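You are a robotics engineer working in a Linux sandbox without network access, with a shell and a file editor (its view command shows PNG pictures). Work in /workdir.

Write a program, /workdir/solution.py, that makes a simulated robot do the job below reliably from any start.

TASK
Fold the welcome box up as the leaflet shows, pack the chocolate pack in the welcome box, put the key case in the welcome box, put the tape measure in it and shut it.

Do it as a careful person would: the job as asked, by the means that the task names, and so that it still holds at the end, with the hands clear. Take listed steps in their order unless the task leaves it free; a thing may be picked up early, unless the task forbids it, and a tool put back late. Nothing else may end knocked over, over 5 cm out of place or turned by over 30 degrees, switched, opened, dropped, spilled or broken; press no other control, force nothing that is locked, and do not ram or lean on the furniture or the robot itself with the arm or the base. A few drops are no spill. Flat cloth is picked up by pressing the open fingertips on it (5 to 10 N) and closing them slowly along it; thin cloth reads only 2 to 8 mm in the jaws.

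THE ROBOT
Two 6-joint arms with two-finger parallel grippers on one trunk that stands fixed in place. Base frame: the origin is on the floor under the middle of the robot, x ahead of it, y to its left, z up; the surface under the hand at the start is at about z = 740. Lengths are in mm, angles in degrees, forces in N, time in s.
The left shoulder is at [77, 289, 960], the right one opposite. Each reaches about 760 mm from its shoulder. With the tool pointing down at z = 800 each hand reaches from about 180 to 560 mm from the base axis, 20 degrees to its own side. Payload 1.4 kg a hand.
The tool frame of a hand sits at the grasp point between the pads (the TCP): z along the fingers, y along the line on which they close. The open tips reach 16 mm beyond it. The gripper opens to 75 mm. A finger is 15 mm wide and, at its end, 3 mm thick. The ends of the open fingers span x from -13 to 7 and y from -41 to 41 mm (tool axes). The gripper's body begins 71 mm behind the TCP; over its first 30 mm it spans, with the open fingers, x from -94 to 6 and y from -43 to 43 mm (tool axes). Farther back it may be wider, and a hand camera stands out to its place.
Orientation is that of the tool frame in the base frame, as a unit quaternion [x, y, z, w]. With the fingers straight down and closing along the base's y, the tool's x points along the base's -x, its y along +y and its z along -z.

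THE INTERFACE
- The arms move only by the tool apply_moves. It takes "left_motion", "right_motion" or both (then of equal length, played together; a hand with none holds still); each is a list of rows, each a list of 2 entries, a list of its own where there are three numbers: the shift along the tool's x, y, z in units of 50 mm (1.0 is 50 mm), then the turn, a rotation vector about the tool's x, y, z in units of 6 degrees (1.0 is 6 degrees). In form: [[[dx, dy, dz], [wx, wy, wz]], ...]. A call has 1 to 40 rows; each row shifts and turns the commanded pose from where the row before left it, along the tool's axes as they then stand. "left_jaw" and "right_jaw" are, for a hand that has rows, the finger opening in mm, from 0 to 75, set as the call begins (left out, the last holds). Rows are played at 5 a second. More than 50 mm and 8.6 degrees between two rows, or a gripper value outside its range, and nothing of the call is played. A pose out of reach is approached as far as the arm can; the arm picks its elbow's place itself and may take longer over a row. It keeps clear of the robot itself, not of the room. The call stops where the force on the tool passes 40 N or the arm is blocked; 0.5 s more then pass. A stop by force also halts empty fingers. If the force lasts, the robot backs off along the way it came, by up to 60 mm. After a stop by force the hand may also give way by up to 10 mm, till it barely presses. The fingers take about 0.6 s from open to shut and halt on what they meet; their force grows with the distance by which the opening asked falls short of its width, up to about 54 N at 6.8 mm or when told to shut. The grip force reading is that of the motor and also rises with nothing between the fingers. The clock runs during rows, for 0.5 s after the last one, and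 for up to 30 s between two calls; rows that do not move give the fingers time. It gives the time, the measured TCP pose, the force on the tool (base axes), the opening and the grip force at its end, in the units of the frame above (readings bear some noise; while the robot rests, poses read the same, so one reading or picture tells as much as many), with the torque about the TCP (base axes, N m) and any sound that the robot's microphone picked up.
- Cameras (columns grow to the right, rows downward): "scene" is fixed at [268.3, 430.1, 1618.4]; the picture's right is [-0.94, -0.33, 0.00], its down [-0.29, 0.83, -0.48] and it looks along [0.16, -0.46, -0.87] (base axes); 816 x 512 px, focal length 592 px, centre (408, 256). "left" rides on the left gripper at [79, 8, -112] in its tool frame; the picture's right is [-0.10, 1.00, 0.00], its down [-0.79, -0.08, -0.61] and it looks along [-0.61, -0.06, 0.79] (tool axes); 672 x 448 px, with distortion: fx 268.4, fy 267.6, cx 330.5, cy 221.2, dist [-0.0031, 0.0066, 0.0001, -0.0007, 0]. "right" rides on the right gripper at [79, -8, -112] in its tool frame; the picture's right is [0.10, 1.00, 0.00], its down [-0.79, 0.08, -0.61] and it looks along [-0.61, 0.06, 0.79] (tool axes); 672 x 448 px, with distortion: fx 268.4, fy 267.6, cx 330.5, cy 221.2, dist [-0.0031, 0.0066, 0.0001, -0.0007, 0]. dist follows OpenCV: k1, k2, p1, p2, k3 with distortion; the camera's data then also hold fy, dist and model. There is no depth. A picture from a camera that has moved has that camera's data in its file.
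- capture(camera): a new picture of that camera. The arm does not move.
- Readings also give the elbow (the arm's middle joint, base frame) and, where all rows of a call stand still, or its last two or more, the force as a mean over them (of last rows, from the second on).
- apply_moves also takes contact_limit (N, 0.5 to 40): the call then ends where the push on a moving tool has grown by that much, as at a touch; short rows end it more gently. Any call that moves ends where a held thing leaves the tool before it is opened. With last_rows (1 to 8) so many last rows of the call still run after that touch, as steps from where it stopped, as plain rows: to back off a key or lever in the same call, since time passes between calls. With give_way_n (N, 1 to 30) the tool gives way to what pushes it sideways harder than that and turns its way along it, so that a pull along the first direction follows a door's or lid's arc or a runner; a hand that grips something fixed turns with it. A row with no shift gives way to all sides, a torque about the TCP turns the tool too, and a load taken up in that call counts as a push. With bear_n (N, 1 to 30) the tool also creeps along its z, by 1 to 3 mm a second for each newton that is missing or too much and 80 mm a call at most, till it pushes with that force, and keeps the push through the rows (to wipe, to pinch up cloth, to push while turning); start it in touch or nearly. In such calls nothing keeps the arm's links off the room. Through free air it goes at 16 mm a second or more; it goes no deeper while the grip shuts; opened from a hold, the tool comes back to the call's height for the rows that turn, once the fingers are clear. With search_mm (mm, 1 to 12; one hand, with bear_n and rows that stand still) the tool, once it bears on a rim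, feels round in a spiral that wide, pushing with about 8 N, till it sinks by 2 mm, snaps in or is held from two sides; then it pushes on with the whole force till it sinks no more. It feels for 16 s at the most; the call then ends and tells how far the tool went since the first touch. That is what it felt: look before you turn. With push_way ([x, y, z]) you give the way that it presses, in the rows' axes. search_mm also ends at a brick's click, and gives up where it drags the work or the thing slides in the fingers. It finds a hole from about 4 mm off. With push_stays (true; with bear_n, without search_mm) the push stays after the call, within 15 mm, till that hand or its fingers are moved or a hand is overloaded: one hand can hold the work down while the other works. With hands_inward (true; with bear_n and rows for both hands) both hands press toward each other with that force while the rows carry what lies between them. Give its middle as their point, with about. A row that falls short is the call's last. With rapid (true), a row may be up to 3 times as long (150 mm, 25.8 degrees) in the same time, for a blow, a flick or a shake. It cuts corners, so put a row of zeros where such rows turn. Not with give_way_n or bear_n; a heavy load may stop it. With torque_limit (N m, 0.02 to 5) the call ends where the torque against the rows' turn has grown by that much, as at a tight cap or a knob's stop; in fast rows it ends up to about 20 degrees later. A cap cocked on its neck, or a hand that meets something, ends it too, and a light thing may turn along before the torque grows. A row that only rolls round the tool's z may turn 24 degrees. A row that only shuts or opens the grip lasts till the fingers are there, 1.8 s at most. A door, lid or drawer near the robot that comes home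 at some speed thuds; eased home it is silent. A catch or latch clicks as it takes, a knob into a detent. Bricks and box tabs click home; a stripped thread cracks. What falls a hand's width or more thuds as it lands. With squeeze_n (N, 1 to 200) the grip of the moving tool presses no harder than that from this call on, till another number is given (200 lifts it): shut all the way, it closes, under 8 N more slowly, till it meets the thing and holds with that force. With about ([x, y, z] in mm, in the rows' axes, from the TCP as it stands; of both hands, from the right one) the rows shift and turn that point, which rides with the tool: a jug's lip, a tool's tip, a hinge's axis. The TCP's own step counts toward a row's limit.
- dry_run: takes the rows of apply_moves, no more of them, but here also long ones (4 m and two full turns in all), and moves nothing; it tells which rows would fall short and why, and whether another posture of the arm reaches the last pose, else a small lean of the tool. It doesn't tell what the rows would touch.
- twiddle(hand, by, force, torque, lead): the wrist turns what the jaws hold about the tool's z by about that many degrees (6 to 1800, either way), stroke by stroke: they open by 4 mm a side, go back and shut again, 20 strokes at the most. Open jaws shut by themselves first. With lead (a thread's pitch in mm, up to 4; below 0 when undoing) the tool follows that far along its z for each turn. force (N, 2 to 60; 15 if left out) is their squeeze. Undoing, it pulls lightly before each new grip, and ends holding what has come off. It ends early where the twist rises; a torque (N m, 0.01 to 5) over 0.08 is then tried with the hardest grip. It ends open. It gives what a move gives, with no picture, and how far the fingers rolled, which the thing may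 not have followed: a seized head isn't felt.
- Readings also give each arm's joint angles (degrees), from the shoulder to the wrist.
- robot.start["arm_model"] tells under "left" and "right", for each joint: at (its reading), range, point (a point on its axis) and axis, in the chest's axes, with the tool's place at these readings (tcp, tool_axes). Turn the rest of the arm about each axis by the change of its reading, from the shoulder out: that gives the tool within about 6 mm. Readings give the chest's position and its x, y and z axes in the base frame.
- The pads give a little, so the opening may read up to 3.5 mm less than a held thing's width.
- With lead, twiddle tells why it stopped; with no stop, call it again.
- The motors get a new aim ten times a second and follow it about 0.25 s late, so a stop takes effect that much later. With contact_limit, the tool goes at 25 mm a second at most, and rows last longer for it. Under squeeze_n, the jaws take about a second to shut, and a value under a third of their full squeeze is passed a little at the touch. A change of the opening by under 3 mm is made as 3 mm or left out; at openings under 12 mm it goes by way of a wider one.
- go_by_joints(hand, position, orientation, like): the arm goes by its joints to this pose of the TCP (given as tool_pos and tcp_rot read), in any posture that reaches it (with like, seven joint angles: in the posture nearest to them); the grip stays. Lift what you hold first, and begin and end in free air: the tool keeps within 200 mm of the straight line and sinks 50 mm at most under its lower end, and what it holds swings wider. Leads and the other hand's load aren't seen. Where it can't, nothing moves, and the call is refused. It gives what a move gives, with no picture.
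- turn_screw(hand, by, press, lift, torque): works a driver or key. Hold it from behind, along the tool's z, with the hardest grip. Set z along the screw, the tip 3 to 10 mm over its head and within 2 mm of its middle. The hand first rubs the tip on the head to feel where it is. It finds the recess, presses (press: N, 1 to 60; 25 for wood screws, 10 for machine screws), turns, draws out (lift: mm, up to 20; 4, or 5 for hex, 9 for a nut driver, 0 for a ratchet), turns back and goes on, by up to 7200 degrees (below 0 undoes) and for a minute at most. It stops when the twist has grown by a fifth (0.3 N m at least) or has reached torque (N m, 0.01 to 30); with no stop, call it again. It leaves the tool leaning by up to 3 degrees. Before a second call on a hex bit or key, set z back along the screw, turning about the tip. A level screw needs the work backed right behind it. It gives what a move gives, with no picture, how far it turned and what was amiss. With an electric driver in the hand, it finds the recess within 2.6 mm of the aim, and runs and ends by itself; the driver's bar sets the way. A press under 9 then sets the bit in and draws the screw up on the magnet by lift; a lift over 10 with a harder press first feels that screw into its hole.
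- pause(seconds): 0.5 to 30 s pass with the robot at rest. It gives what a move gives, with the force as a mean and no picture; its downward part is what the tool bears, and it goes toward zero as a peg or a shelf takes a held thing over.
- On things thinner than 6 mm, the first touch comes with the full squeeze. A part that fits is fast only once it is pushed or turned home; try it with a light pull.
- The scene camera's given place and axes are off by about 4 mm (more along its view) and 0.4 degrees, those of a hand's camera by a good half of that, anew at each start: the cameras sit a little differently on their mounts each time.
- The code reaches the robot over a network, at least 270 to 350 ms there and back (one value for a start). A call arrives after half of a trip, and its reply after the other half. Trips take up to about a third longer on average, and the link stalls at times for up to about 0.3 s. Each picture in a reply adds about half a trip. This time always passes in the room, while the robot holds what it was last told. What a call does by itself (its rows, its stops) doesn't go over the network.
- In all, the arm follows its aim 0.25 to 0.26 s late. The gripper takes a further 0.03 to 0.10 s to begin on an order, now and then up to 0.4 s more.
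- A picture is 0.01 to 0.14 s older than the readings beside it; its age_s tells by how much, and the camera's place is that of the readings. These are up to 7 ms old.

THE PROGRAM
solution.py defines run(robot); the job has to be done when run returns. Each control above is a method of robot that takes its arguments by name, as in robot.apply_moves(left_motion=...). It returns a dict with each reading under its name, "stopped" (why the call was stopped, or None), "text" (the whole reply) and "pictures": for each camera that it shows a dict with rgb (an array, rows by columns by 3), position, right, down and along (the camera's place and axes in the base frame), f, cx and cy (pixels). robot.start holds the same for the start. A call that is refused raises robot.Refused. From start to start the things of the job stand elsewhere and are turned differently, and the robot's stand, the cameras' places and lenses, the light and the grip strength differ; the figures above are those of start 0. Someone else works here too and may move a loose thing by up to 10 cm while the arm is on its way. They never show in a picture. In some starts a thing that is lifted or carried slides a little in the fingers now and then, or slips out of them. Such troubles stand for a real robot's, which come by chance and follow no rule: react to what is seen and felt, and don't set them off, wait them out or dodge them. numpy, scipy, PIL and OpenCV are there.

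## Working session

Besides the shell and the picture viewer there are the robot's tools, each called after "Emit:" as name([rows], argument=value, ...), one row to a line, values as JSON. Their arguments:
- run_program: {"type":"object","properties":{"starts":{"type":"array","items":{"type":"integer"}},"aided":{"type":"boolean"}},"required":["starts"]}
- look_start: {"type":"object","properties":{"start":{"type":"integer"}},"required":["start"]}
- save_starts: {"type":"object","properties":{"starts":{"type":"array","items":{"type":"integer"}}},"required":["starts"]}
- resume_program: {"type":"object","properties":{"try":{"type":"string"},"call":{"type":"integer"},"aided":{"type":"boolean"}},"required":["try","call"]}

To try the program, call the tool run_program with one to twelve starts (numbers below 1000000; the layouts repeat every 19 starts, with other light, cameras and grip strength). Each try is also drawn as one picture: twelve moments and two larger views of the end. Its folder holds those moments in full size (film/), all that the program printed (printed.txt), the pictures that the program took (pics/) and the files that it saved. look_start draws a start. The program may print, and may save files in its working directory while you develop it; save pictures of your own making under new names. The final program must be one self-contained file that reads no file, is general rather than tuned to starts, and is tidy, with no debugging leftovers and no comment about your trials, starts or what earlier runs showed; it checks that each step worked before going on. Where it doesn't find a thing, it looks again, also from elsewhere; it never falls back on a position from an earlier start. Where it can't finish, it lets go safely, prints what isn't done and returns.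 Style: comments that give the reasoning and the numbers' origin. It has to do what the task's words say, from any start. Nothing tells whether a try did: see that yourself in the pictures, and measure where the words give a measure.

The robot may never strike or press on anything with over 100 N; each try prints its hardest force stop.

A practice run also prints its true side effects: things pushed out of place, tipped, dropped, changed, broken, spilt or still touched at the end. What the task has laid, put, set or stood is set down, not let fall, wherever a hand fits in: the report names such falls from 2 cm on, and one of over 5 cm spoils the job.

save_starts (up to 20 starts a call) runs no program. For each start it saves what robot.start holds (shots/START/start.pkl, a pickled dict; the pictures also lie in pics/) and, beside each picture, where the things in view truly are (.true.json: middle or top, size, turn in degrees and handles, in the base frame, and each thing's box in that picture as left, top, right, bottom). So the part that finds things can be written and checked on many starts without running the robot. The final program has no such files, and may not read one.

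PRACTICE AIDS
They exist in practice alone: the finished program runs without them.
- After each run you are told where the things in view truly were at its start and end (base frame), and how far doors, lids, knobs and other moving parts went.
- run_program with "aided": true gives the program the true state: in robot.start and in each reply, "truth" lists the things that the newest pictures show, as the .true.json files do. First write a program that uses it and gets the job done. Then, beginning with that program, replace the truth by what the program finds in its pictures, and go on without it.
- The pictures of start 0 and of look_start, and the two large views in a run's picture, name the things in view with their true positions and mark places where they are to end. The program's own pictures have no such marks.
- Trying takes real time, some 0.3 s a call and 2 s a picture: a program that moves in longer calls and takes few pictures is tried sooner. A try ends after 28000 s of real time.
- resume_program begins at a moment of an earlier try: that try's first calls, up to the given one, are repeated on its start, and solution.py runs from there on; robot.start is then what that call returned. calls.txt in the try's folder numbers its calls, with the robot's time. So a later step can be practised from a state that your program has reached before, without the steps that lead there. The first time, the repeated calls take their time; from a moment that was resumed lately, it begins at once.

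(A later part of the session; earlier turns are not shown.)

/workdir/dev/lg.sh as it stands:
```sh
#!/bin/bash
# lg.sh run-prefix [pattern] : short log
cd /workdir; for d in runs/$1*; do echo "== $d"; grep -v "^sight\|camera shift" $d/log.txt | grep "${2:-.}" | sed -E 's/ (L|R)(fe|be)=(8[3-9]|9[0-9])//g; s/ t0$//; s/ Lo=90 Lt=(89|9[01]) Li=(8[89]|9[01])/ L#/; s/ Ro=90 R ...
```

```bash
cd /workdir; cat dev/p/75_across.py dev/p/80_walls.py
```

```text
# ---------------------------------------------------------------- folding about a crease that lies on the table

PINCH = 22.0     # how far the fingers reach over a flap's end to hold it


class Across:
    """The upright plane across a crease. w runs outward on the side of `hand`, z up; the jaws close within the plane."""

    def __init__(self, rig, hand, outward, along=0.0):
        box = rig.belief.box()
        self.hand, self.side = hand, SIDE[hand]
        self.out = box[:3, :3] @ np.array([*outward, 0.0])
        self.origin = box[:3, 3] + along * np.cross(self.out, UP) * self.side
        self.yaw = np.degrees(np.arctan2(self.out[1], self.out[0])) - 90 * self.side

    def at(self, w, z, elevation, pitch=0.0, outer=0.0):
        """The hand comes in from outside at `elevation`; the point `outer` mm toward its outer finger is at (w, z)."""
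        return tip_at(self.origin + self.force(w, z), attitude(self.yaw, pitch, self.side * (elevation - 90)),
                      TIP + [0, self.side * outer, 0])

    def force(self, w, z):
        return w * self.out + z * UP

    def polar(self, hinge, radius, angle, elevation, pitch=0.0):
        return self.at(hinge + radius * cosd(angle), CARD / 2 + radius * sind(angle), elevation, pitch)

    def arc(self, hinge, stations, moment, pitch=0.0, pull=0.0, behind=4.0):
        """Poses and pushes that swing a panel through stations of (angle, radius, elevation), the tips `behind` it."""
        poses, pushes = [], []
        for first, last in zip(stations, stations[1:]):
            count = int(np.ceil(max(abs(last[0] - first[0]) / 8, abs(last[1] - first[1]) / 40, 1)))
            for angle, radius, elevation in np.linspace(first, last, count + 1)[1:]:
                c, s = cosd(angle), sind(angle)
                poses.append(self.at(hinge + radius * c + behind * s, CARD / 2 + radius * s - behind * c, elevation, pitch))
                press = moment * min(1, angle / 18) / radius
                pushes.append(self.force(pull * c - press * s, pull * s + press * c))
        return poses, pushes


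def lift_edge(rig, plane, hinge, length, thrust, top):
    """Bend a flat flap up by `top` degrees, so that it keeps a gap for a finger.

    One finger stands on the table and thrusts against the flap's cut edge; friction then lifts the edge with it."""
    hand, half = plane.hand, 17.0
    edge = hinge + length

    def on_edge(angle):
        return plane.at(hinge + (length - angle / 10) * cosd(angle), length * sind(angle), 82 - angle / 2, 0, half)

    def push(angle):
        lift = 300 / length * min(1, angle / 16)      # an unbroken crease takes about 300 N mm
        return plane.force(-thrust * cosd(angle) - lift * sind(angle), lift * cosd(angle) - thrust * sind(angle))

    rig.travel({hand: plane.at(edge + 14, 50, 84, 0, half)}, jaws={hand: 2 * half})
    rig.move({hand: plane.at(edge + 12, 8, 84, 0, half)})
    rig.settle(hand)
    rig.move({hand: [plane.at(edge + 8, -1, 82, 0, half), plane.at(edge - 3, -1, 82, 0, half)]}, 30)
    rig.move({hand: on_edge(0)}, push={hand: plane.force(-thrust, -0.5)})
    state(rig, 'thrust', [hand])  # dev
    angles = np.linspace(0, top, 7)[1:]
    rig.move({hand: [on_edge(a) for a in angles]}, 60, push={hand: [push(a) for a in angles]})
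    state(rig, 'lifted', [hand])  # dev
    rig.wait(3)
    rig.move({hand: plane.at(edge + 20, length * sind(top), 60, 6, half)}, 100, push={hand: np.zeros(3)})
    state(rig, 'let go', [hand])  # dev


def pinch_edge(rig, plane, hinge, length):
    """Scoop up a flap whose edge stands off the table; gives the angle at which it is held."""
    hand, half, edge = plane.hand, 27.0, hinge + length
    rig.travel({hand: plane.at(edge + 24, 25, 45, 12, half + 3)}, 140, jaws={hand: 2 * half})
    rig.move({hand: [plane.at(edge + 14, 2, 40, 12, half + 3), plane.at(edge - 14, 2, 38, 12, half + 3),
                     plane.at(edge - 16, 12, 35, 12, half + 3)]}, 70)
    state(rig, 'under', [hand])  # dev
    angle = np.degrees(np.arcsin(33 / (length - PINCH)))
    rig.move({hand: plane.polar(hinge, length - PINCH, angle, 33, 12)}, 40, jaws={hand: 0}, wait=4)
    return angle


def take_flap(rig, plane, hinge, length, last, thrust, top):
    """Pinch the free end of the row of panels that ends with `last`. Gives its radius and angle about the hinge."""
    hand = plane.hand
    outward = rig.belief.box()[:3, :3].T @ plane.out
    P = panel_poses(rig.angles)[last]
    end, along = carry(P, (hinge + length - PINCH) * outward + CARD / 2 * UP), P[:3, :3] @ outward
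    radius = np.hypot(end @ outward - hinge, end[2])
    angle = np.degrees(np.arctan2(end[2], end @ outward - hinge))
    if end[2] > 36:
        slope = max(33, np.degrees(np.arctan2(along[2], along @ outward)))
        T = plane.polar(hinge, radius, angle, min(slope, 85), 12)
        rig.travel({hand: rig.eased(hand, T @ pose([0, 0, -60]))}, jaws={hand: 64})
        rig.move({hand: T}, 80)
        rig.move({}, jaws={hand: 0}, wait=4)
    else:
        radius = length - PINCH
        for attempt in range(3):
            if attempt or end[2] < 12:
                lift_edge(rig, plane, hinge, length, thrust + attempt, top + 3 * attempt)
            angle = pinch_edge(rig, plane, hinge, length)
            state(rig, 'pinch %.1f' % rig.width(hand), [hand])  # dev
            if rig.width(hand) > 1:
                break
    if rig.width(hand) < 1:
        raise Snag("the fingers missed the flap")
    return radius, angle


def swing_flap(rig, plane, hinge, radius, angles, moment=0.0):
    """Swing a pinched flap through these angles. The hand lies along it, but no flatter than the table lets it."""
    stations = [(a, radius, np.interp(a, [10, 35, 60, 88, 100], [33, 37, 58, 82, 88])) for a in angles]
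    poses, pushes = plane.arc(hinge, stations, moment, 12, 3 * (moment > 0), 0)
    rig.move({plane.hand: poses}, 120, push={plane.hand: pushes})


# ---------------------------------------------------------------- the walls

# Folded card keeps about 0.58 of the greatest angle at which it was held, once it has been held for three times its
# creep time of 4 s. So a wall that is to stand upright has to be bent almost flat and kept there.
SET_TIME = 12.0


def crosswise(rig):
    """The planes across the back and the front crease while the box stands turned, each worked by the hand on its side."""
    behind = "left" if place_of(rig.belief.box())[2] > 0 else "right"
    return Across(rig, behind, (1, 0)), Across(rig, OTHER[behind], (-1, 0), -24)


def overbend(rig, plane, stations, moment, pitch):
    """Push the front or back wall over with shut fingertips, let it take its set and ease it back."""
    hand = plane.hand
    poses, pushes = plane.arc(HALF_DEPTH, stations, moment, pitch)
    rig.move({hand: poses}, 100, push={hand: pushes})
    state(rig, 'over')  # dev
    # From 135 degrees on the ears' roots wedge against the side flaps; another 4 N take the wall to about 145.
    rig.move({}, push={hand: pushes[-1] + 4 * unit(pushes[-1])})
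    state(rig, 'firmer')  # dev
    rig.wait(SET_TIME)
    state(rig, 'held')  # dev
    poses, pushes = plane.arc(HALF_DEPTH, [stations[-1], (120, 55, 42), (66, 55, 30)], 0, pitch)
    rig.move({hand: poses}, 120, push={hand: pushes})


def fold_back(rig):
    """Fold the back wall up: first by the lid's far end, then right over with the fingertips."""
    back, front = crosswise(rig)
    far, near = back.hand, front.hand
    holder = Across(rig, near, (-1, 0))
    rig.travel({near: holder.at(14, 60, 45)}, jaws={near: 0})
    rig.move({near: holder.at(14, 12, 45)})
    rig.hold_down(near, holder.at(14, 1, 45, outer=3), 20)
    if rig.angles["back"] < 38:
        radius, angle = take_flap(rig, back, HALF_DEPTH, WALL + LID + TUCK, "tuck", 8, 29)
        rig.angles["back"] = 48
        swing_flap(rig, back, HALF_DEPTH, radius, [angle, 35, 60, 88, 96], 340)
        state(rig, 'swung')  # dev
        rig.wait(7)
        swing_flap(rig, back, HALF_DEPTH, radius, [96, 88, 60, 56])
        rig.move({}, jaws={far: 30}, wait=2)
        rig.move({far: back.polar(HALF_DEPTH, radius + 55, 54, 54, 12)})
    begin = max(30, rig.angles["back"] - 20)
    rig.travel({far: [back.at(315, 150, 42, 10), back.at(270, 55, 28, 10)]}, jaws={far: 0})
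    rig.move({far: back.arc(HALF_DEPTH, [(begin - 1, 55, 28), (begin, 55, 28)], 0, 10)[0]}, 140)
    state(rig, 'behind')  # dev
    rig.angles.update(back=85, lid=-3)
    stations = [(55, 55, 28), (80, 55, 32), (100, 55, 42), (135, 55, 52), (158, 53, 58)]
    overbend(rig, back, [(begin, 55, 28)] + [s for s in stations if s[0] > begin], 340, 10)
    rig.let_up()
    rig.move({far: [back.at(170, 70, 34, 10), back.at(240, 130, 50, 10)], near: [holder.at(30, 25, 45), holder.at(120, 120, 55)]}, 160)
    rig.belief.box_moved(5, 3)


def fold_front(rig):
    """Fold the front wall up. It is too short to be lifted by its edge, so the blank is tipped back by its lid first."""
    back, front = crosswise(rig)
    far, near = back.hand, front.hand
    holder = Across(rig, far, (1, 0), -24)
    rig.travel({near: [front.at(165, 50, 32), front.at(150, 5, 30)]}, jaws={near: 0})
    if rig.angles["front"] < 20:
        radius, angle = take_flap(rig, back, HALF_DEPTH, WALL + LID + TUCK, "tuck", 8, 29)
        swing_flap(rig, back, HALF_DEPTH, radius, [angle, angle - 28])
        state(rig, 'tipped')  # dev
        begin = 14
        rig.move({near: front.at(114, 4, 30)}, 80)
        swing_flap(rig, back, HALF_DEPTH, radius, [angle - 28, angle - 4])
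        rig.move({}, jaws={far: 30}, wait=2)
        rig.move({far: rig.eased(far, back.polar(HALF_DEPTH, radius + 50, angle - 4, angle - 4, 12))})
        state(rig, 'let go')  # dev
    else:
        begin = rig.angles["front"] - 12
        rig.move({near: front.arc(HALF_DEPTH, [(begin - 1, 55, 30), (begin, 55, 30)], 0)[0]}, 80)
        rig.travel({far: rig.eased(far, holder.at(170, 275, 70, 10))})
    inward = [rig.eased(far, T) for T in (holder.at(25, 275, 80, 10), holder.at(10, 140, 86, 5))] + [holder.at(14, 12, 84, 5)]
    rig.move({far: inward}, 160, jaws={far: 0})
    rig.hold_down(far, holder.at(16, 1, 83, 5), 22)
    state(rig, 'hold')  # dev
    rig.angles["front"] = 85
    stations = [(40, 55, 30), (75, 55, 32), (100, 55, 40), (158, 55, 42)]
    overbend(rig, front, [(begin, 55, 30)] + [s for s in stations if s[0] > begin], 240, 0)
    rig.let_up()
    rig.move({near: [front.at(135, 60, 40), front.at(170, 120, 65)]}, 160)
    rig.move({far: inward[::-1] + [rig.eased(far, holder.at(200, 275, 75, 10))]}, 160)
    rig.belief.box_moved(4, 2)


def fold_ears(rig, hand):
    """Fold in the ears on one side that stand out, while the other hand holds the floor down."""
    other = OTHER[hand]

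    def holder(v, z):
        return rig.belief.box() @ pose([5, 0, z], turn([0, -12, 0])) @ sided(other, (0, v, 0), -90, 20)

    def behind_ear(wall, angle, pitch, elevation, radius=38.0):
        """The tips 5 mm behind the ear, low on it so that the hand passes under the lid's wing; and the push there."""
        P = panel_poses({wall: rig.angles[wall], f"left {wall} ear": angle})[f"left {wall} ear"]
        up = HALF_DEPTH + np.interp(angle, [90, 130], [18, 13])
        point = carry(P, [up if wall == "back" else -up, 100 + radius, CARD / 2 - 5])
        return inbox(rig, hand, point, 0, pitch, elevation), (box_vector(rig, hand, 2.2 * P[:3, 2]) - 0.5 * UP) * (angle > 0)

    rig.travel({other: holder(25, 110)}, jaws={other: 0})
    rig.move({other: holder(25, 12)}, 140)
    rig.hold_down(other, holder(25, 3), 18)
    rig.travel({hand: inbox(rig, hand, (0, 225, 70), 0, 5, 45)}, jaws={hand: 0})
    for wall, way in (("back", 1), ("front", -1)):
        name = f"{hand} {wall} ear"
        if rig.angles[name] >= EAR_IN:
            continue
        angles = [min(rig.angles[name], 0) - 22, -10, 10, 30, 50, 70, 90, 110, 130, 150 if way > 0 else 143]
        # Behind the back ear the hand has to lean forward as it comes round, to stay off the back wall.
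        leans = [(np.interp(a, [30, 90, 150], [0, 20, 32]), np.interp(a, [30, 150], [38, 32])) if way > 0 else (0, 42) for a in angles]
        poses, pushes = zip(*[behind_ear(wall, a, *lean) for a, lean in zip(angles, leans)])
        behind = abs(carry(inv(rig.belief.box()) @ poses[0], TIP)[0]) + 12
        rig.move({hand: [inbox(rig, hand, (85 * way, 205, 45), 0, 0, 40), inbox(rig, hand, (behind * way, 172, 22), 0, 0, 40), poses[0]]}, 160)
        rig.angles[name] = 92
        rig.move({hand: list(poses[1:])}, 120, push={hand: pushes[1:]})
        state(rig, 'ear', [hand])  # dev
        rig.wait(8)
        path = [*poses[-2:4:-1], behind_ear(wall, 60, *leans[5], 70)[0], inbox(rig, hand, (0, 205, 55), 0, 8, 42)]
        rig.move({hand: path}, 160, push={hand: np.zeros((len(path), 3))})
    rig.let_up()
    rig.move({other: [holder(25, 20), holder(25, 120)]}, 160)
    rig.move({hand: inbox(rig, hand, (-20, 230, 120), -20, 10, 65)}, 160)
    rig.belief.box_moved(4, 2)


def square_walls(rig, hand):
    """Folding the ears leaves both walls leaning out, and the ears then stand too high for the side walls to roll over.

    One hand sets the front wall upright and keeps it so; the other brings the back wall forward by the lid's wing."""
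    other = OTHER[hand]
    front, back, lid = (rig.angles[name] for name in ("front", "back", "lid"))
    wing = rig.angles[hand + " wing"] + 8
    rig.travel({other: on_front(rig, other, front, 110), hand: on_wing(rig, hand, wing, lid, back, 90, 70)}, jaws={other: 36, hand: 50})
    rig.move({other: on_front(rig, other, front), hand: on_wing(rig, hand, wing, lid, back)}, 80)
    rig.move({}, jaws=dict.fromkeys(HANDS, 0), wait=4)
    state(rig, 'pinch %.1f %.1f' % (rig.width('left'), rig.width('right')))  # dev
    if min(rig.width(h) for h in HANDS) < 1:
        raise Snag("the fingers missed the front wall or the wing")
    rig.angles.update(front=85, back=85, lid=lid + 2)
    rig.move({other: on_front(rig, other, 91)}, 60, push={other: -5 * UP})
    rig.move({hand: [on_wing(rig, hand, wing, *angles) for angles in np.linspace([lid, back], [lid + 5, 93], 4)[1:]]}, 80)
    state(rig, 'upright')  # dev
    rig.wait(2)
    rig.move({other: on_front(rig, other, 87), hand: on_wing(rig, hand, wing, lid + 3, 87)}, 60, push={other: np.zeros(3)})
    rig.move({}, jaws=dict.fromkeys(HANDS, 30), wait=2)
    rig.move({other: on_front(rig, other, 87, 110), hand: on_wing(rig, hand, wing, lid + 3, 87, 90, 70)})
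    rig.belief.box_moved(4, 2)


def rolled(rig, hand):
    return rig.angles[hand + " top"] + rig.angles[hand + " inner"]


def roll_side(rig, hand):
    """Fold the outer side wall up and roll its inner wall over the ears."""
    plane = Across(rig, hand, (0, SIDE[hand]), -4)

    def behind_inner(outer, roll, opening=70.0, off=3.0):
        """The inner finger just behind the inner wall, which is rolled by `roll` from the outer one; and the wall's normal.

        The hand leans more and more to the front, to stay off the lid's wing and the other hand."""
        P = panel_poses({"left outer": outer, "left top": roll / 2, "left inner": roll / 2})["left inner"]
        point = carry(P, [0, 227, CARD / 2 - off])
        elevation = np.interp(outer + roll, [50, 70, 100, 145, 175, 205, 220], [36, 38, 49, 55, 73, 88, 90])
        pitch = np.interp(outer + roll, [50, 145, 210, 240], [22, 30, 37, 44])
        return plane.at(*point[1:], elevation, pitch, -opening / 2), plane.force(*P[1:3, 2])

    outer, roll = rig.angles[hand + " outer"], rolled(rig, hand)
    if outer < 35 and roll < 45:
        radius, angle = take_flap(rig, plane, HALF_WIDTH, SIDE_FLAP, hand + " inner", 7, 18)
        rig.angles[hand + " outer"], outer, roll = 47, 47, 6
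        swing_flap(rig, plane, HALF_WIDTH, radius, [angle, 35, 60, 88], 200)
        state(rig, 'swung', [hand])  # dev
        rig.wait(5)
        swing_flap(rig, plane, HALF_WIDTH, radius, [88, 60, 56])
        rig.move({}, jaws={hand: 30}, wait=1)
        rig.move({hand: plane.polar(HALF_WIDTH, 170, 56, 56, 12)})
    rig.angles.update({hand + " outer": 52, hand + " top": 45, hand + " inner": 40})
    if roll < 45:
        # The inner finger raises the flap and rolls it over.
        entry = behind_inner(outer - 7, roll)[0]
        rig.travel({hand: rig.eased(hand, entry @ pose([0, 0, -55]))}, jaws={hand: 70})
        rig.move({hand: entry})
        state(rig, 'behind', [hand])  # dev
        for stations, force in ((((55, 12), (68, 18), (80, 22), (87, 30)), 1.5), (((86, 45), (86, 60), (86, 75)), 3)):
            poses, normals = zip(*[behind_inner(max(o, outer), max(r, roll + 5)) for o, r in stations])
            rig.move({hand: list(poses)}, 80, push={hand: force * np.array(normals)})
            state(rig, 'roll', [hand])  # dev
    else:
        # A flap that has sprung back half rolled would only roll further, so the outer finger raises it. Pictures hardly
        # tell how far it has sprung back, so the finger starts below the 50 degrees at which it comes to rest.
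        angles = np.linspace(min(outer, 50) - 14, 90, 6)
        poses = [plane.at(HALF_WIDTH + 55 * cosd(a) + 3 * sind(a), 55 * sind(a), 34, 22, 35) for a in angles]
        rig.travel({hand: rig.eased(hand, poses[0] @ pose([0, 0, -55]))}, jaws={hand: 70})
        rig.move({hand: poses}, 80, push={hand: plane.force(-2.5, 0)})
        state(rig, 'raised', [hand])  # dev
    # The outer finger ends up behind the outer wall and keeps it upright.
    for roll, opening, u in ((90, 60, 0), (105, 57, 6), (120, 53, 15), (135, 45, 26), (150, 35, 38)):
        rig.move({hand: pose(box_vector(rig, hand, (u, 0, 0))) @ behind_inner(89, roll, opening)[0]}, 60, jaws={hand: opening}, push={hand: plane.force(-1, -2.5)})
        state(rig, 'roll %d' % roll, [hand])  # dev
        if rig.tip(hand)[2] > carry(rig.goal[hand], TIP)[2] + 12:
            raise Snag("the inner wall is caught on an ear")
    rig.angles.update({hand + " outer": 90, hand + " top": 86, hand + " inner": 94})


def floor_holder(rig, hand, z):
    """Shut fingertips over the floor at the hand's own end of the box, leaning to the front, away from the lid."""
    return inbox(rig, hand, (-5, 57, z), 0, 25, 82)


def fold_side(rig, hand):
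    """Roll one side wall over and lock it, while the other hand holds the floor down."""
    other, rig.rolling = OTHER[hand], hand
    rig.travel({other: floor_holder(rig, other, 110)}, jaws={other: 0})
    rig.move({other: floor_holder(rig, other, 15)}, 140)
    rig.hold_down(other, floor_holder(rig, other, 5), 18)
    if rig.clicks[hand]:      # one tab is home already and keeps the wall rolled
        rig.travel({hand: astride(rig, hand, 94, 105)}, jaws={hand: 40})
        rig.move({hand: astride(rig, hand, 92, 36)}, 80)
    else:
        roll_side(rig, hand)
    lock_side(rig, hand)
    rig.let_up()
    rig.move({other: [floor_holder(rig, other, z) for z in (30, 120)]}, 140)
    rig.belief.box_moved(4, 2)


def astride(rig, hand, v, z):
    """The jaws astride the side wall and leaning along it, so that the palm can press on its top."""
    return inbox(rig, hand, (34, v, z), 0, 45)


def lock_side(rig, hand):
    """Seat the inner wall's two tabs in the floor.

    They scrape over the floor to their slots as the jaws close on the doubled wall, which is 9.3 mm thick. A hard squeeze
    would then hold the inner wall up, so the jaws are only just closed to that width, again and again, while the palm bears
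    on the wall's top. It takes 24 N there to bring the tabs right home."""
    rig.move({hand: astride(rig, hand, 92, 28)}, 60, jaws={hand: 28}, push={hand: np.zeros(3), OTHER[hand]: -12 * UP})
    rig.bearing[hand] = PALM
    for v, opening in ((95, 22), (98, 17), (99, 13)):
        rig.move({hand: astride(rig, hand, v, 24)}, 60, jaws={hand: opening}, wait=1)
    for newtons, opening in ((0, 9), (10, 9), (12, 8), (16, 9), (16, 8.5), (20, 9), (0, 7), (20, 8), (24, 9), (24, 8.5)):
        rig.move({hand: astride(rig, hand, 99, 18 if newtons else 21)}, push={hand: -newtons * UP})
        rig.move({}, jaws={hand: opening}, wait=7)
        state(rig, 'squeezed %d %.1f %.0f' % (newtons, rig.width(hand), rig.reply[hand + '_grip_force']), [hand])  # dev
        rig.move({}, jaws={hand: 14}, wait=2)
        if rig.locked(hand):
            break
    rig.move({hand: astride(rig, hand, 99, 18)}, push={hand: -26 * UP}, wait=3)
    state(rig, 'pressed', [hand])  # dev
    for opening in (9, 16):
        rig.move({}, jaws={hand: opening}, wait=4)
    state(rig, 'pressed', [hand])  # dev
    rig.move({}, push={hand: np.zeros(3)})
    rig.bearing[hand] = TIP
    rig.move({hand: [astride(rig, hand, 100, 45), inbox(rig, hand, (10, 105, 110), 0, 30)]}, 100)
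```

```bash
cd /workdir; for s in 2 10; do grep -v "^sight\|camera shift" runs/090_start$s/log.txt | head -30 | cut -c1-200; echo; done; cat dev/ck.py
```

```text
blank [370.  40.  -9.] 0.5988560627698497
gauge [-1.5 -3.7 -0.1]
   #39 left chocolate pack fit 0.53 at (312,-291,100) err (1,11,3)
   #39 left key case fit 0.84 at (378,374,13) err (0,1,0)
   #40 scene chocolate pack fit 0.98 at (312,-301,96) err (1,1,-0)
   #40 scene key case fit 0.46 at (371,363,170) err (-8,-9,-23)
   #42 left key case fit 0.77 at (376,369,13) err (-2,-3,0)
   #42 left tape measure fit 0.92 at (573,319,30) err (-1,-2,5)
>> moving the chocolate pack aside
   #44 right chocolate pack fit 0.98 at (312,-303,96) err (1,-1,-0)
#48 grip 49.8 6.9 R (-11,-347,3) d(-4,-1,-1) F(0.0,-0.0,0.6) |  box 370,42,741 y-8 t0
#53 down R (-6,-471,3) d(-3,0,1) F(0.5,0.0,-1.5) |  box 370,42,741 y-8 t0
   #57 right chocolate pack fit 0.97 at (296,-427,2) err (-1,-3,0)
>> turning the blank
   #62 STOPPED stopped in row 3 (right hand): the force on the tool passed its limit at 40 N (the readings are from after the stop); the commanded pose is now the measured one [0.3, 0.4, 0.0] [0.1, 0.
SNAG stopped in row 3 (right hand): the force on the tool passed its limit at 40 N (the readings are from after the stop); the commanded pose is now the measured one
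#73 seen 2v q0.99 err (0.1,-0.1,-0.6)  |  box 368,44,742 y-8 t0
>> turning the blank
#79 in L (-68,162,-2) d(-7,11,-2) F(0.4,-2.3,-3.3) R (65,-164,-1) d(3,-13,-1) F(-1.0,2.1,-2.0) |  box 368,44,741 y-9 t0
#80 there L (-64,158,2) d(-10,-2,-1) F(1.6,1.7,-7.6) R (64,-158,-1) d(14,-8,-1) F(-1.6,0.5,-2.4) |  box 395,4,742 y-85 t0
#84 seen 2v q0.99 err (-0.2,-0.2,-0.5)  |  box 395,3,742 y-85 t0
   #84 right tape measure fit 0.91 at (572,313,22) err (-2,-8,-3)
>> folding the back wall up
#94 thrust R (284,0,5) d(-3,0,2) F(-7.3,0.4,-0.4) H(-2,5,20) |  box 395,3,741 y-85 t0
#95 lifted R (251,-1,126) d(-5,-1,0) F(-6.6,0.2,-2.5) H(-2,4,20) | B=12 lid=21 tuck=7 box 395,3,741 y-85 t0
#97 let go R (310,0,128) d(0,0,1) F(-0.2,0.2,-0.3) H(-1,2,22) |  box 395,3,741 y-85 t0
#99 under R (274,0,35) d(3,0,-1) F(-0.7,0.8,-0.1) H(-1,2,20) | lid=7 box 395,3,741 y-85 t0
#100 pinch 2.2 R (275,1,42) d(-5,1,7) F(0.8,-0.2,-1.9) H(0,2,20) | lid=11 tuck=19 box 395,3,741 y-85 t0
#101 swung L (-12,1,0) d(0,1,-3) F(0.1,-0.3,-19.2) R (43,1,221) d(7,1,-3) F(-2.9,-0.2,4.3) H(0,-1,18) | B=88 lid=12 tuck=-11 box 396,1,742 y-85 t0
#107 behind L (-12,2,-0) d(0,2,-3) F(-0.8,-0.5,-19.2) R (108,-2,26) d(-1,-2,1) F(0.7,-0.5,0.1) H(0,-1,18) | B=45 lid=8 box 396,0,741 y-85 t0

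blank [394.  36.  15.] 0.44464380389441954
gauge [-13.5   5.1   1. ]
   #39 left key case fit 0.77 at (418,375,-8) err (-1,6,-5)
   #39 left tape measure fit 0.91 at (368,500,64) err (-1,0,-0)
   #40 scene chocolate pack fit 0.98 at (325,-312,12) err (0,2,-0)
   #40 scene key case fit 0.69 at (420,368,-4) err (1,-1,-1)
   #40 scene tape measure fit 0.70 at (373,500,77) err (4,1,12)
>> moving the key case aside
   #42 left key case fit 0.90 at (421,368,-4) err (2,0,-0)
   #42 left tape measure fit 0.54 at (371,495,66) err (2,-4,1)
#46 grip 47.7 15.9 L (132,308,0) d(-3,0,-3) F(-0.6,0.2,2.1) |  box 389,30,741 y15 t0
#51 down L (207,353,1) d(-3,0,-1) F(-0.1,-0.0,0.4) |  box 389,30,741 y15 t0
   #55 left key case fit 0.92 at (482,429,168) err (4,1,0)
>> moving the chocolate pack aside
   #57 right chocolate pack fit 0.96 at (324,-312,10) err (-1,1,-1)
#61 grip 49.8 10.6 R (-148,-320,1) d(-4,0,-3) F(-0.1,0.3,3.1) |  box 389,30,741 y15 t0
#67 down R (-179,-367,1) d(-3,2,-1) F(0.1,0.1,1.0) |  box 389,30,741 y15 t0
   #71 right chocolate pack fit 0.97 at (307,-366,16) err (-2,3,1)
>> turning the blank
   #77 STOPPED stopped in row 3 (right hand): the force on the tool passed its limit at 40 N (the readings are from after the stop); the commanded pose is now the measured one [-0.1, 0.8, 1.1] [-1.0, 
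SNAG stopped in row 3 (right hand): the force on the tool passed its limit at 40 N (the readings are from after the stop); the commanded pose is now the measured one
#88 seen 2v q0.99 err (-0.9,-0.2,0.1)  |  box 386,26,742 y16 t0
   #88 left chocolate pack fit 0.93 at (305,-359,17) err (-4,10,1)
>> turning the blank
#94 in L (61,162,-1) d(-1,11,-1) F(-0.6,-1.5,-3.0) R (-69,-164,-2) d(-7,-13,-2) F(0.6,2.5,-3.4) |  box 385,22,742 y17 t0
#95 there L (64,157,-1) d(14,7,-1) F(-1.5,-0.2,-2.2) R (-64,-157,1) d(-8,2,-2) F(0.8,0.2,-2.7) |  box 407,-5,742 y85 t0
#99 seen 2v q0.99 err (-0.3,0.1,0.3)  |  box 407,-5,742 y85 t0
   #99 left chocolate pack fit 0.94 at (306,-356,16) err (-3,13,-0)
>> folding the back wall up
#108 thrust L (285,0,3) d(-3,0,1) F(-7.4,0.1,-0.1) H(0,-4,20) |  box 407,-5,741 y85 t0

# usage: from ck import *; rig = load('runs/080_start7/ck_500.pkl')
import os, pickle, base64
_here = os.getcwd(); os.chdir('/tmp')
import glob
exec(''.join(open(f).read() for f in sorted(glob.glob('/workdir/dev/p/*.py')) + ['/workdir/dev/dbg.py', '/workdir/dev/stub.py']), globals())
os.chdir(_here)
def load(f):
    global CKPT
    raw = open(f, 'rb').read(); CKPT = [base64.b64encode(raw)]
    class R: start = pickle.loads(raw)['d']['reply']; Refused = Exception
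    return restore(R())
```

```bash
cd /workdir; dev/lg.sh 090_start13 . 150 | sed -n '/packing the tape/,/folding the wings/p' | head -70; dev/lg.sh 090_start12 ">>" 60 | uniq -c | tr '\n' ';'; echo;  dev/lg.sh 090_start13 ">>" 60 | uniq -c | tr '\n' ';'
```

```text
>> packing the tape measure
   #369 left tape measure fit 0.85 at (509,290,73) err (-1,-5,15)
   #371 left tape measure fit 0.80 at (511,288,16) err (1,-7,-42)
   #373 left tape measure fit 0.88 at (508,292,63) err (-2,-3,5)
   #375 left tape measure fit 0.80 at (510,288,0) err (0,-7,32)
   #377 left tape measure fit 0.88 at (508,293,53) err (-3,-2,-5)
   #379 left tape measure fit 0.84 at (511,292,74) err (0,-3,16)
SNAG the tape measure could not be reached
#386 seen 2v q0.95 err (-0.5,-0.4,0.2)  | lid=-19 tuck=-1 Lo=90 Lt=89 R# Rw=9 box 418,1 y-3
   patch (0,-27) (8,8) 16
   patch (65,217) (23,38) 80
inside tape measure (array([ 74.8, 252.9,  16. ]), -9.764579772949219) true (82,298,8) yaw -119 tilt 0
   #389 scene tape measure fit 0.79 at (512,294,-6) err (1,-1,26)
>> packing the tape measure
   #391 left tape measure fit 0.88 at (507,295,55) err (-3,0,-3)
   #393 left tape measure fit 0.84 at (511,291,78) err (0,-5,20)
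   #396 left tape measure fit 0.88 at (513,298,54) err (3,3,-4)
   #399 left tape measure fit 0.84 at (510,291,74) err (0,-4,16)
   #401 left tape measure fit 0.80 at (511,286,26) err (1,-9,-32)
   #403 left tape measure fit 0.87 at (509,291,56) err (-2,-4,-2)
SNAG the tape measure could not be reached
#410 seen 2v q0.96 err (-0.5,-0.5,0.2)  | lid=-19 tuck=-1 Lo=90 Lt=89 R# Rw=9 box 418,1 y-3
   patch (1,-25) (8,8) 16
   patch (65,218) (19,40) 80
inside tape measure (array([ 74.2, 253.9,  16. ]), -10.244438171386719) true (82,298,8) yaw -119 tilt 0
   #413 scene tape measure fit 0.80 at (512,294,88) err (2,-1,30)
>> packing the tape measure
   #415 left tape measure fit 0.81 at (513,286,32) err (3,-9,-26)
   #417 left tape measure fit 0.86 at (509,290,65) err (-1,-5,7)
   #419 left tape measure fit 0.82 at (511,290,0) err (0,-5,33)
   #421 left tape measure fit 0.88 at (508,293,54) err (-2,-2,-4)
   #423 left tape measure fit 0.84 at (511,291,75) err (1,-4,17)
   #425 left tape measure fit 0.80 at (511,287,30) err (1,-8,-28)
SNAG the tape measure could not be reached
#432 seen 2v q0.96 err (-0.4,-0.5,0.2)  | lid=-19 tuck=-1 L# Ro=90 Rt=91 Rw=9 box 418,1 y-3
   #432 right tape measure fit 0.92 at (510,291,47) err (0,-5,-11)
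   patch (1,-26) (10,8) 16
   patch (66,217) (19,38) 80
inside tape measure (array([ 75.4, 253.7,  16. ]), -9.717964172363281) true (82,298,8) yaw -119 tilt 0
   #435 scene tape measure fit 0.79 at (512,294,78) err (2,-1,21)
>> packing the tape measure
   #437 left tape measure fit 0.79 at (512,286,17) err (2,-9,-41)
   #439 left tape measure fit 0.88 at (508,291,62) err (-2,-4,4)
   #441 left tape measure fit 0.83 at (512,291,79) err (1,-4,21)
   #444 left tape measure fit 0.89 at (513,299,53) err (3,4,-5)
   #446 left tape measure fit 0.87 at (509,292,58) err (-1,-3,0)
#452 grip 51.5 16.1 L (80,294,0) d(-2,-1,-4) F(-0.1,0.2,1.3) | B=89 lid=-19 tuck=-1 Lt=89 Li=90 Ro=90 Rt=91 Rw=9 box 418,1 y-3
#459 down L (2,-1,39) d(-2,-1,2) F(0.3,0.2,-1.0) | F=89 B=89 lid=-19 Lt=89 Li=90 Ro=90 Rt=91 Rw=9 box 418,1 y-3
#464 seen 2v q0.95 err (-0.3,0.3,0.3)  | lid=-19 tuck=-1 Lo=90 Lt=89 R# Rw=9 box 418,1 y-3
   #464 left tape measure fit 0.83 at (424,-25,79) err (7,-23,-8)
   #464 right tape measure fit 0.85 at (423,22,4) err (7,23,7)
   patch (5,-3) (65,56) 90
   patch (4,-8) (71,54) 89
inside tape measure (array([ 4.9, -5.6, 39.3]), -1.212066650390625) true (3,-4,43) yaw 90 tilt 0
>> folding the wings in
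      1 == runs/090_start12;      1 >> moving the key case aside;      1 >> moving the tape measure aside;      1 >> turning the blank;      1 >> folding the back wall up;      1 >> folding the front wall up;      2 >> setting the box straight;      1 >> folding the left ears in;      1 >> folding the right ears in;      1 >> setting the walls upright;      2 >> rolling the left side wall;      1 >> bending the lid back;      1 >> rolling the right side wall;      1 >> packing the chocolate pack;      1 >> packing the key case;      1 >> packing the tape measure;      1 >> folding the wings in;      1 >> squaring the wings;      1 >> folding the tuck flap;      1 >> shutting the lid;
      1 == runs/090_start13;      1 >> moving the key case aside;      1 >> moving the tape measure aside;      1 >> turning the blank;      1 >> folding the back wall up;      1 >> folding the front wall up;      2 >> setting the box straight;      1 >> folding the left ears in;      1 >> folding the right ears in;      1 >> setting the walls upright;      1 >> rolling the left side wall;      1 >> bending the lid back;      1 >> rolling the right side wall;      1 >> packing the chocolate pack;      1 >> packing the key case;      4 >> packing the tape measure;      1 >> folding the wings in;      1 >> squaring the wings;      1 >> folding the tuck flap;      1 >> shutting the lid;
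```

```bash
cd /workdir; cat dev/p/48_things.py; sed -n 1,75p dev/p/40_vision.py; ls runs/090_start13/pics | sed -n '60,110p' | tr '\n' ' '; sed -n '58,64p' runs/090_start2/calls.txt | cut -c1-400
```

```text
# ---------------------------------------------------------------- seeing the things to be packed

# Length, width and the squeeze that holds each without harm (N), in the order in which they are packed.
ITEMS = {"chocolate pack": (110, 50, 8), "key case": (95, 48, 14), "tape measure": (52, 52, 14)}
THICKNESS = 16.0
# Red, brown and yellow as hues (degrees) in a picture balanced so that the table is grey. Glare leaves a hue as it is.
HUES = {"chocolate pack": (-22, 13), "key case": (15, 54), "tape measure": (58, 100)}


def item_corners(name, place, heights=(0,)):
    length, width = ITEMS[name][:2]
    outline = np.array([[1, 1], [-1, 1], [-1, -1], [1, -1]]) * [length / 2, width / 2]
    if length == width:     # the tape measure's corners are round
        outline = np.array([corner * cut for corner in outline for cut in ((1, 0.68), (0.68, 1))])
    return carry(box_at(place), [[x, y, z] for z in heights for x, y in outline])


def item_evidence(picture, camera, name):
    """1 where a pixel has the thing's colour, -1 where it is bare table, 0 where it is dark or blue and could hide it."""
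    ground = picture.from_above(camera, picture.rgb, TABLE, np.arange(280, 680, 6.0), np.arange(-600, 600, 6.0)).reshape(-1, 3)
    ground = ground[(ground[:, 0] > ground[:, 2] + 8) & (ground[:, 0] > 70)]
    table = np.median(ground, 0) if len(ground) > 20 else np.array([165.0, 150, 125])
    r, g, b = np.moveaxis(picture.rgb / table, 2, 0)
    hue, chroma = np.degrees(np.arctan2(g - b, r - g)), np.hypot(r - g, g - b) / (r + 0.15)
    low, high = HUES[name]
    return np.where((hue > low) & (hue < high) & (chroma > 0.125), 1.0, -1.0 * ((r > 0.45) & (picture.blue < 0.1))).astype(np.float32)


def silhouette(picture, camera, corners, shape, corner=(0, 0), scale=1):
    """The convex outline of some points as a mask that begins at the pixel `corner`."""
    mask = np.zeros(shape, np.uint8)
    pixels = (picture.pixels(carry(inv(camera), corners)) - corner + 0.5) * scale - 0.5
    cv2.fillConvexPoly(mask, cv2.convexHull(np.clip(8 * pixels, -1e5, 1e5).astype(np.int32)), 1, shift=3)
    return mask > 0


def locate_item(picture, camera, name):
    """A thing's place on the table and how well its outline fits there (1 at best), or None and 0."""
    evidence = item_evidence(picture, camera, name)
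    count, labels, stats, middles = cv2.connectedComponentsWithStats(cv2.morphologyEx((evidence > 0).astype(np.uint8), cv2.MORPH_OPEN, np.ones((3, 3))))
    best = (None, 0.0)
    for blob in range(1, count):
        ray = camera[:3, :3] @ picture.rays(middles[blob])
        middle = camera[:3, 3] + ray * (TABLE + THICKNESS / 2 - camera[2, 3]) / min(ray[2], -0.05)
        if not (150 < middle[0] < 850 and abs(middle[1]) < 750):
            continue
        pixels = picture.pixels(carry(inv(camera), item_corners(name, [*middle[:2], 0], (0, THICKNESS))))
        area = cv2.contourArea(cv2.convexHull(pixels.astype(np.float32)))
        if not 0.3 * area < stats[blob, cv2.CC_STAT_AREA] < 2.2 * area:
            continue
        # Work on a window round the blob, enlarged so that small outlines are drawn finely enough.
        half, scale = int(np.ptp(pixels, axis=0).max()) + 4, int(np.clip(np.sqrt(9000 / area), 1, 4))
        corner = np.round(middles[blob]).astype(int) - half
        window = np.pad(evidence, half + 1)[corner[1] + half + 1:, corner[0] + half + 1:][:2 * half, :2 * half]
        window = cv2.resize(window, None, fx=scale, fy=scale)

        def outline(place):
            return silhouette(picture, camera, item_corners(name, place, (0, THICKNESS)), window.shape, corner, scale)

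        def worth(place):
            # Print on the thing looks like table, so table counts against it only half.
            inside = window[outline(place)]
            return inside.clip(0).sum() + 0.5 * inside.clip(None, 0).sum()

        place = max((np.array([*middle[:2], yaw]) for yaw in range(0, 180, 15)), key=worth)
        for step in (8, 8, 8, 4, 4, 4, 2, 2, 1, 1, 0.5):
            place = max([place] + [place + sign * step * e for e in np.eye(3) for sign in (1, -1)], key=worth)
        mask = outline(place)
        rim = (cv2.dilate(mask.astype(np.uint8), np.ones((2 * int(half * scale / 8) + 1,) * 2)) > 0) & ~mask
        fit = (window[mask].clip(0).sum() - window[rim].clip(0).sum()) / max(mask.sum(), 1)
        if fit > best[1]:
            best = (place, fit)
    return best


# ---------------------------------------------------------------- pictures

# The hand cameras' nominal mounts in the tool frame (shift and rotation vector, from the pictures' data).
CAMERA_MOUNT = {"left": small([79.3, 7.9, -112.7, -28.43, -31.38, 91.74]),
                "right": small([79.6, -7.7, -111.9, -30.55, -27.76, 81.08])}
# Straight stretches of an open finger's outline as its own camera sees it (tool frame; mean fit over 38 pictures).
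FINGER_OUTLINE = [((5.2, 40.5, 15.8), (5.2, 45.4, -10.6)), ((5.2, 45.2, -10.6), (5.2, 60.6, -47.2)),
                  ((-9.2, 37.5, 11.8), (-32.1, 37.5, -22.2)), ((5.2, 38.0, 15.1), (5.2, 40.0, 15.1))]


class Picture:
    """A picture with its lens. Points go in and out in the camera's frame (x right, y down, z along)."""

    def __init__(self, name, data):
        self.name = name
        self.rgb = cv2.GaussianBlur(np.asarray(data["rgb"], np.float32), (0, 0), 0.7)
        axes = Rotation.from_matrix(np.c_[data["right"], data["down"], data["along"]]).as_matrix()
        self.given = pose(data["position"], axes)
        self.focal = np.array([data["f"], data.get("fy", data["f"])])
        self.centre = np.array([data["cx"], data["cy"]]) - 0.5     # to the middles of the pixels
        self.lens = data.get("dist", [0] * 5)
        self.bright = self.rgb.sum(2) + 30
        self.tint = self.rgb[..., 2] - self.rgb[..., 0]            # blue less red: high on the card, low on the table
        self.blue = self.tint / self.bright

    def _distort(self, xy):
        k1, k2, p1, p2, _ = self.lens
        x, y = xy[..., 0], xy[..., 1]
        r2 = np.minimum(x * x + y * y, 4)
        radial = 1 + k1 * r2 + k2 * r2 * r2
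        return np.stack([x * radial + 2 * p1 * x * y + p2 * (r2 + 2 * x * x),
                         y * radial + p1 * (r2 + 2 * y * y) + 2 * p2 * x * y], -1)

    def pixels(self, points):
        return self.centre + self.focal * self._distort(points[..., :2] / np.maximum(points[..., 2:], 1e-3))

    def rays(self, pixels):
        seen = (np.asarray(pixels, float) - self.centre) / self.focal
        xy = seen
        for _ in range(4):
            xy = xy + seen - self._distort(xy)
        return np.concatenate([xy, np.ones_like(xy[..., :1])], -1)

    def sample(self, layer, pixels):
        pixels = np.clip(pixels, -9, 9999).astype(np.float32)
        return cv2.remap(layer, pixels[..., 0], pixels[..., 1], cv2.INTER_LINEAR, borderValue=(np.nan,) * 3)

    def from_above(self, camera, layer, height, xs, ys):
        """A layer of the picture drawn on the level plane at `height`, one row for each x and one column for each y."""
        grid = np.stack(np.broadcast_arrays(xs[:, None], ys[None, :], height), -1)
        return self.sample(layer, self.pixels(carry(inv(camera), grid)))


def find_card_edges(picture, at, across, reach):
    """Along each line through `at`, the offset in pixels of the sharpest step from blue card to table, or NaN."""
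    offsets = np.arange(-reach - 4, reach + 4.1, 0.5)
    lines = at[:, None] + offsets[None, :, None] * across[:, None]
    tint, blue, bright = (picture.sample(layer, lines) for layer in (picture.tint, picture.blue, picture.bright))
    fits = (blue[:, 2:-14] > 0.12) & (blue[:, 16:] < 0.03) & (bright[:, 16:] > 1.1 * bright[:, 2:-14])
    step = np.nan_to_num(np.where(fits, tint[:, 7:-9] - tint[:, 9:-7], 0))
    best, rows = step.argmax(1), np.arange(len(step))
    k = np.clip(best, 1, step.shape[1] - 2)
    before, peak, after = step[rows, k - 1], step[rows, k], step[rows, k + 1]
    fine = np.clip((before - after) / (2 * (before - 2 * peak + after) - 1e-9), -0.5, 0.5)
    return np.where((peak > 5) & (best == k), offsets[8:-8][k] + 0.5 * fine, np.nan)


def fit_flat_edges(picture, predicted, prior, points, outward):
    """Fit the camera's pose in the box's frame to edge points of the card.

    Gives the change from the predicted pose, its covariance and the number of points that fit."""
    whiten = np.linalg.inv(np.linalg.cholesky(prior))
    along = np.cross([0, 0, 1], outward)
107_right.png 146_left.json 146_left.png 147_right.json 147_right.png 172_left.json 172_left.png 173_right.json 173_right.png 182_left.json 182_left.png 183_right.json 183_right.png 192_left.json 192_left.png 193_right.json 193_right.png 214_left.json 214_left.png 215_right.json 215_right.png 235_left.json 235_left.png 236_right.json 236_right.png 239_left.json 239_left.png 240_right.json 240_right.png 253_left.json 253_left.png 254_right.json 254_right.png 312_left.json 312_left.png 313_right.json 313_right.png 325_left.json 325_left.png 326_right.json 326_right.png 380_left.json 380_left.png 381_right.json 381_right.png 383_right.json 383_right.png 399_left.json 399_left.png 400_right.json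 400_right.png 58 111.0 s apply_moves
59 112.2 s apply_moves
60 113.3 s apply_moves
61 114.3 s apply_moves
62 115.6 s apply_moves
63 116.8 s apply_moves
64 118.6 s apply_moves
```

```bash
cd /workdir; ls runs/090_start13/pics | grep png | tr '\n' ' '; ls runs/090_start13 | tr '\n' ' '; sed -n '366,381p' runs/090_start13/calls.txt | tr '\n' ';'
```

```text
000_left.png 000_right.png 000_scene.png 005_scene.png 007_left.png 010_left.png 012_left.png 015_left.png 017_left.png 020_left.png 022_left.png 025_left.png 029_right.png 031_right.png 034_right.png 036_right.png 039_right.png 041_right.png 044_right.png 046_right.png 049_left.png 050_scene.png 052_left.png 069_left.png 072_left.png 074_left.png 077_left.png 094_left.png 106_left.png 107_right.png 146_left.png 147_right.png 172_left.png 173_right.png 182_left.png 183_right.png 192_left.png 193_right.png 214_left.png 215_right.png 235_left.png 236_right.png 239_left.png 240_right.png 253_left.png 254_right.png 312_left.png 313_right.png 325_left.png 326_right.png 380_left.png 381_right.png 383_right.png 399_left.png 400_right.png 403_left.png 416_left.png 417_right.png 420_left.png 422_left.png 424_left.png 426_left.png 428_left.png 431_left.png 437_left.png 438_right.png 440_left.png 441_scene.png 443_left.png 445_left.png 448_left.png 451_left.png 453_left.png 455_left.png 462_left.png 463_right.png 465_left.png 466_scene.png 468_left.png 470_left.png 472_left.png 474_left.png 476_left.png 478_left.png 484_left.png 485_right.png 488_left.png 489_scene.png 491_left.png 493_left.png 495_left.png 498_left.png 500_left.png 518_left.png 519_right.png 537_left.png 538_right.png 551_left.png 552_right.png 563_left.png 564_right.png 574_left.png 575_right.png 582_left.png 583_right.png calls.txt ck_040.pkl ck_055.pkl ck_074.pkl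 ck_085.pkl ck_118.pkl ck_140.pkl ck_149.pkl ck_158.pkl ck_177.pkl ck_200.pkl ck_212.pkl ck_268.pkl ck_280.pkl ck_332.pkl ck_351.pkl ck_367.pkl ck_389.pkl ck_413.pkl ck_435.pkl ck_465.pkl ck_482.pkl ck_496.pkl ck_507.pkl d085_box.pkl d118_box.pkl d140_box.pkl d149_box.pkl d158_box.pkl d177_box.pkl d199_box.pkl d212_box.pkl d268_box.pkl d280_box.pkl d332_box.pkl d350_box.pkl d366_box.pkl d386_box.pkl d410_box.pkl d432_box.pkl d464_box.pkl d482_box.pkl d496_box.pkl d507_box.pkl d526_box.pkl film film.png log.txt pics printed.txt solution.py 366 795.1 s capture;367 797.6 s apply_moves;368 803.5 s apply_moves;369 803.9 s capture;370 807.6 s apply_moves;371 807.9 s capture;372 812.8 s apply_moves;373 813.2 s capture;374 818.1 s apply_moves;375 818.4 s capture;376 823.4 s apply_moves;377 823.8 s capture;378 828.7 s apply_moves;379 829.1 s capture;380 830.3 s apply_moves;381 832.0 s apply_moves;
```

```bash
cd /workdir; python3 - <<'E'
import cv2, numpy as np
ims=[cv2.imread('runs/090_start13/pics/%d_left.png'%n) for n in (420,422,424,426)]
m=np.vstack([np.hstack(ims[:2]),np.hstack(ims[2:])]); cv2.imwrite('/tmp/m.png',m)
E
```

```text
(no output)
```

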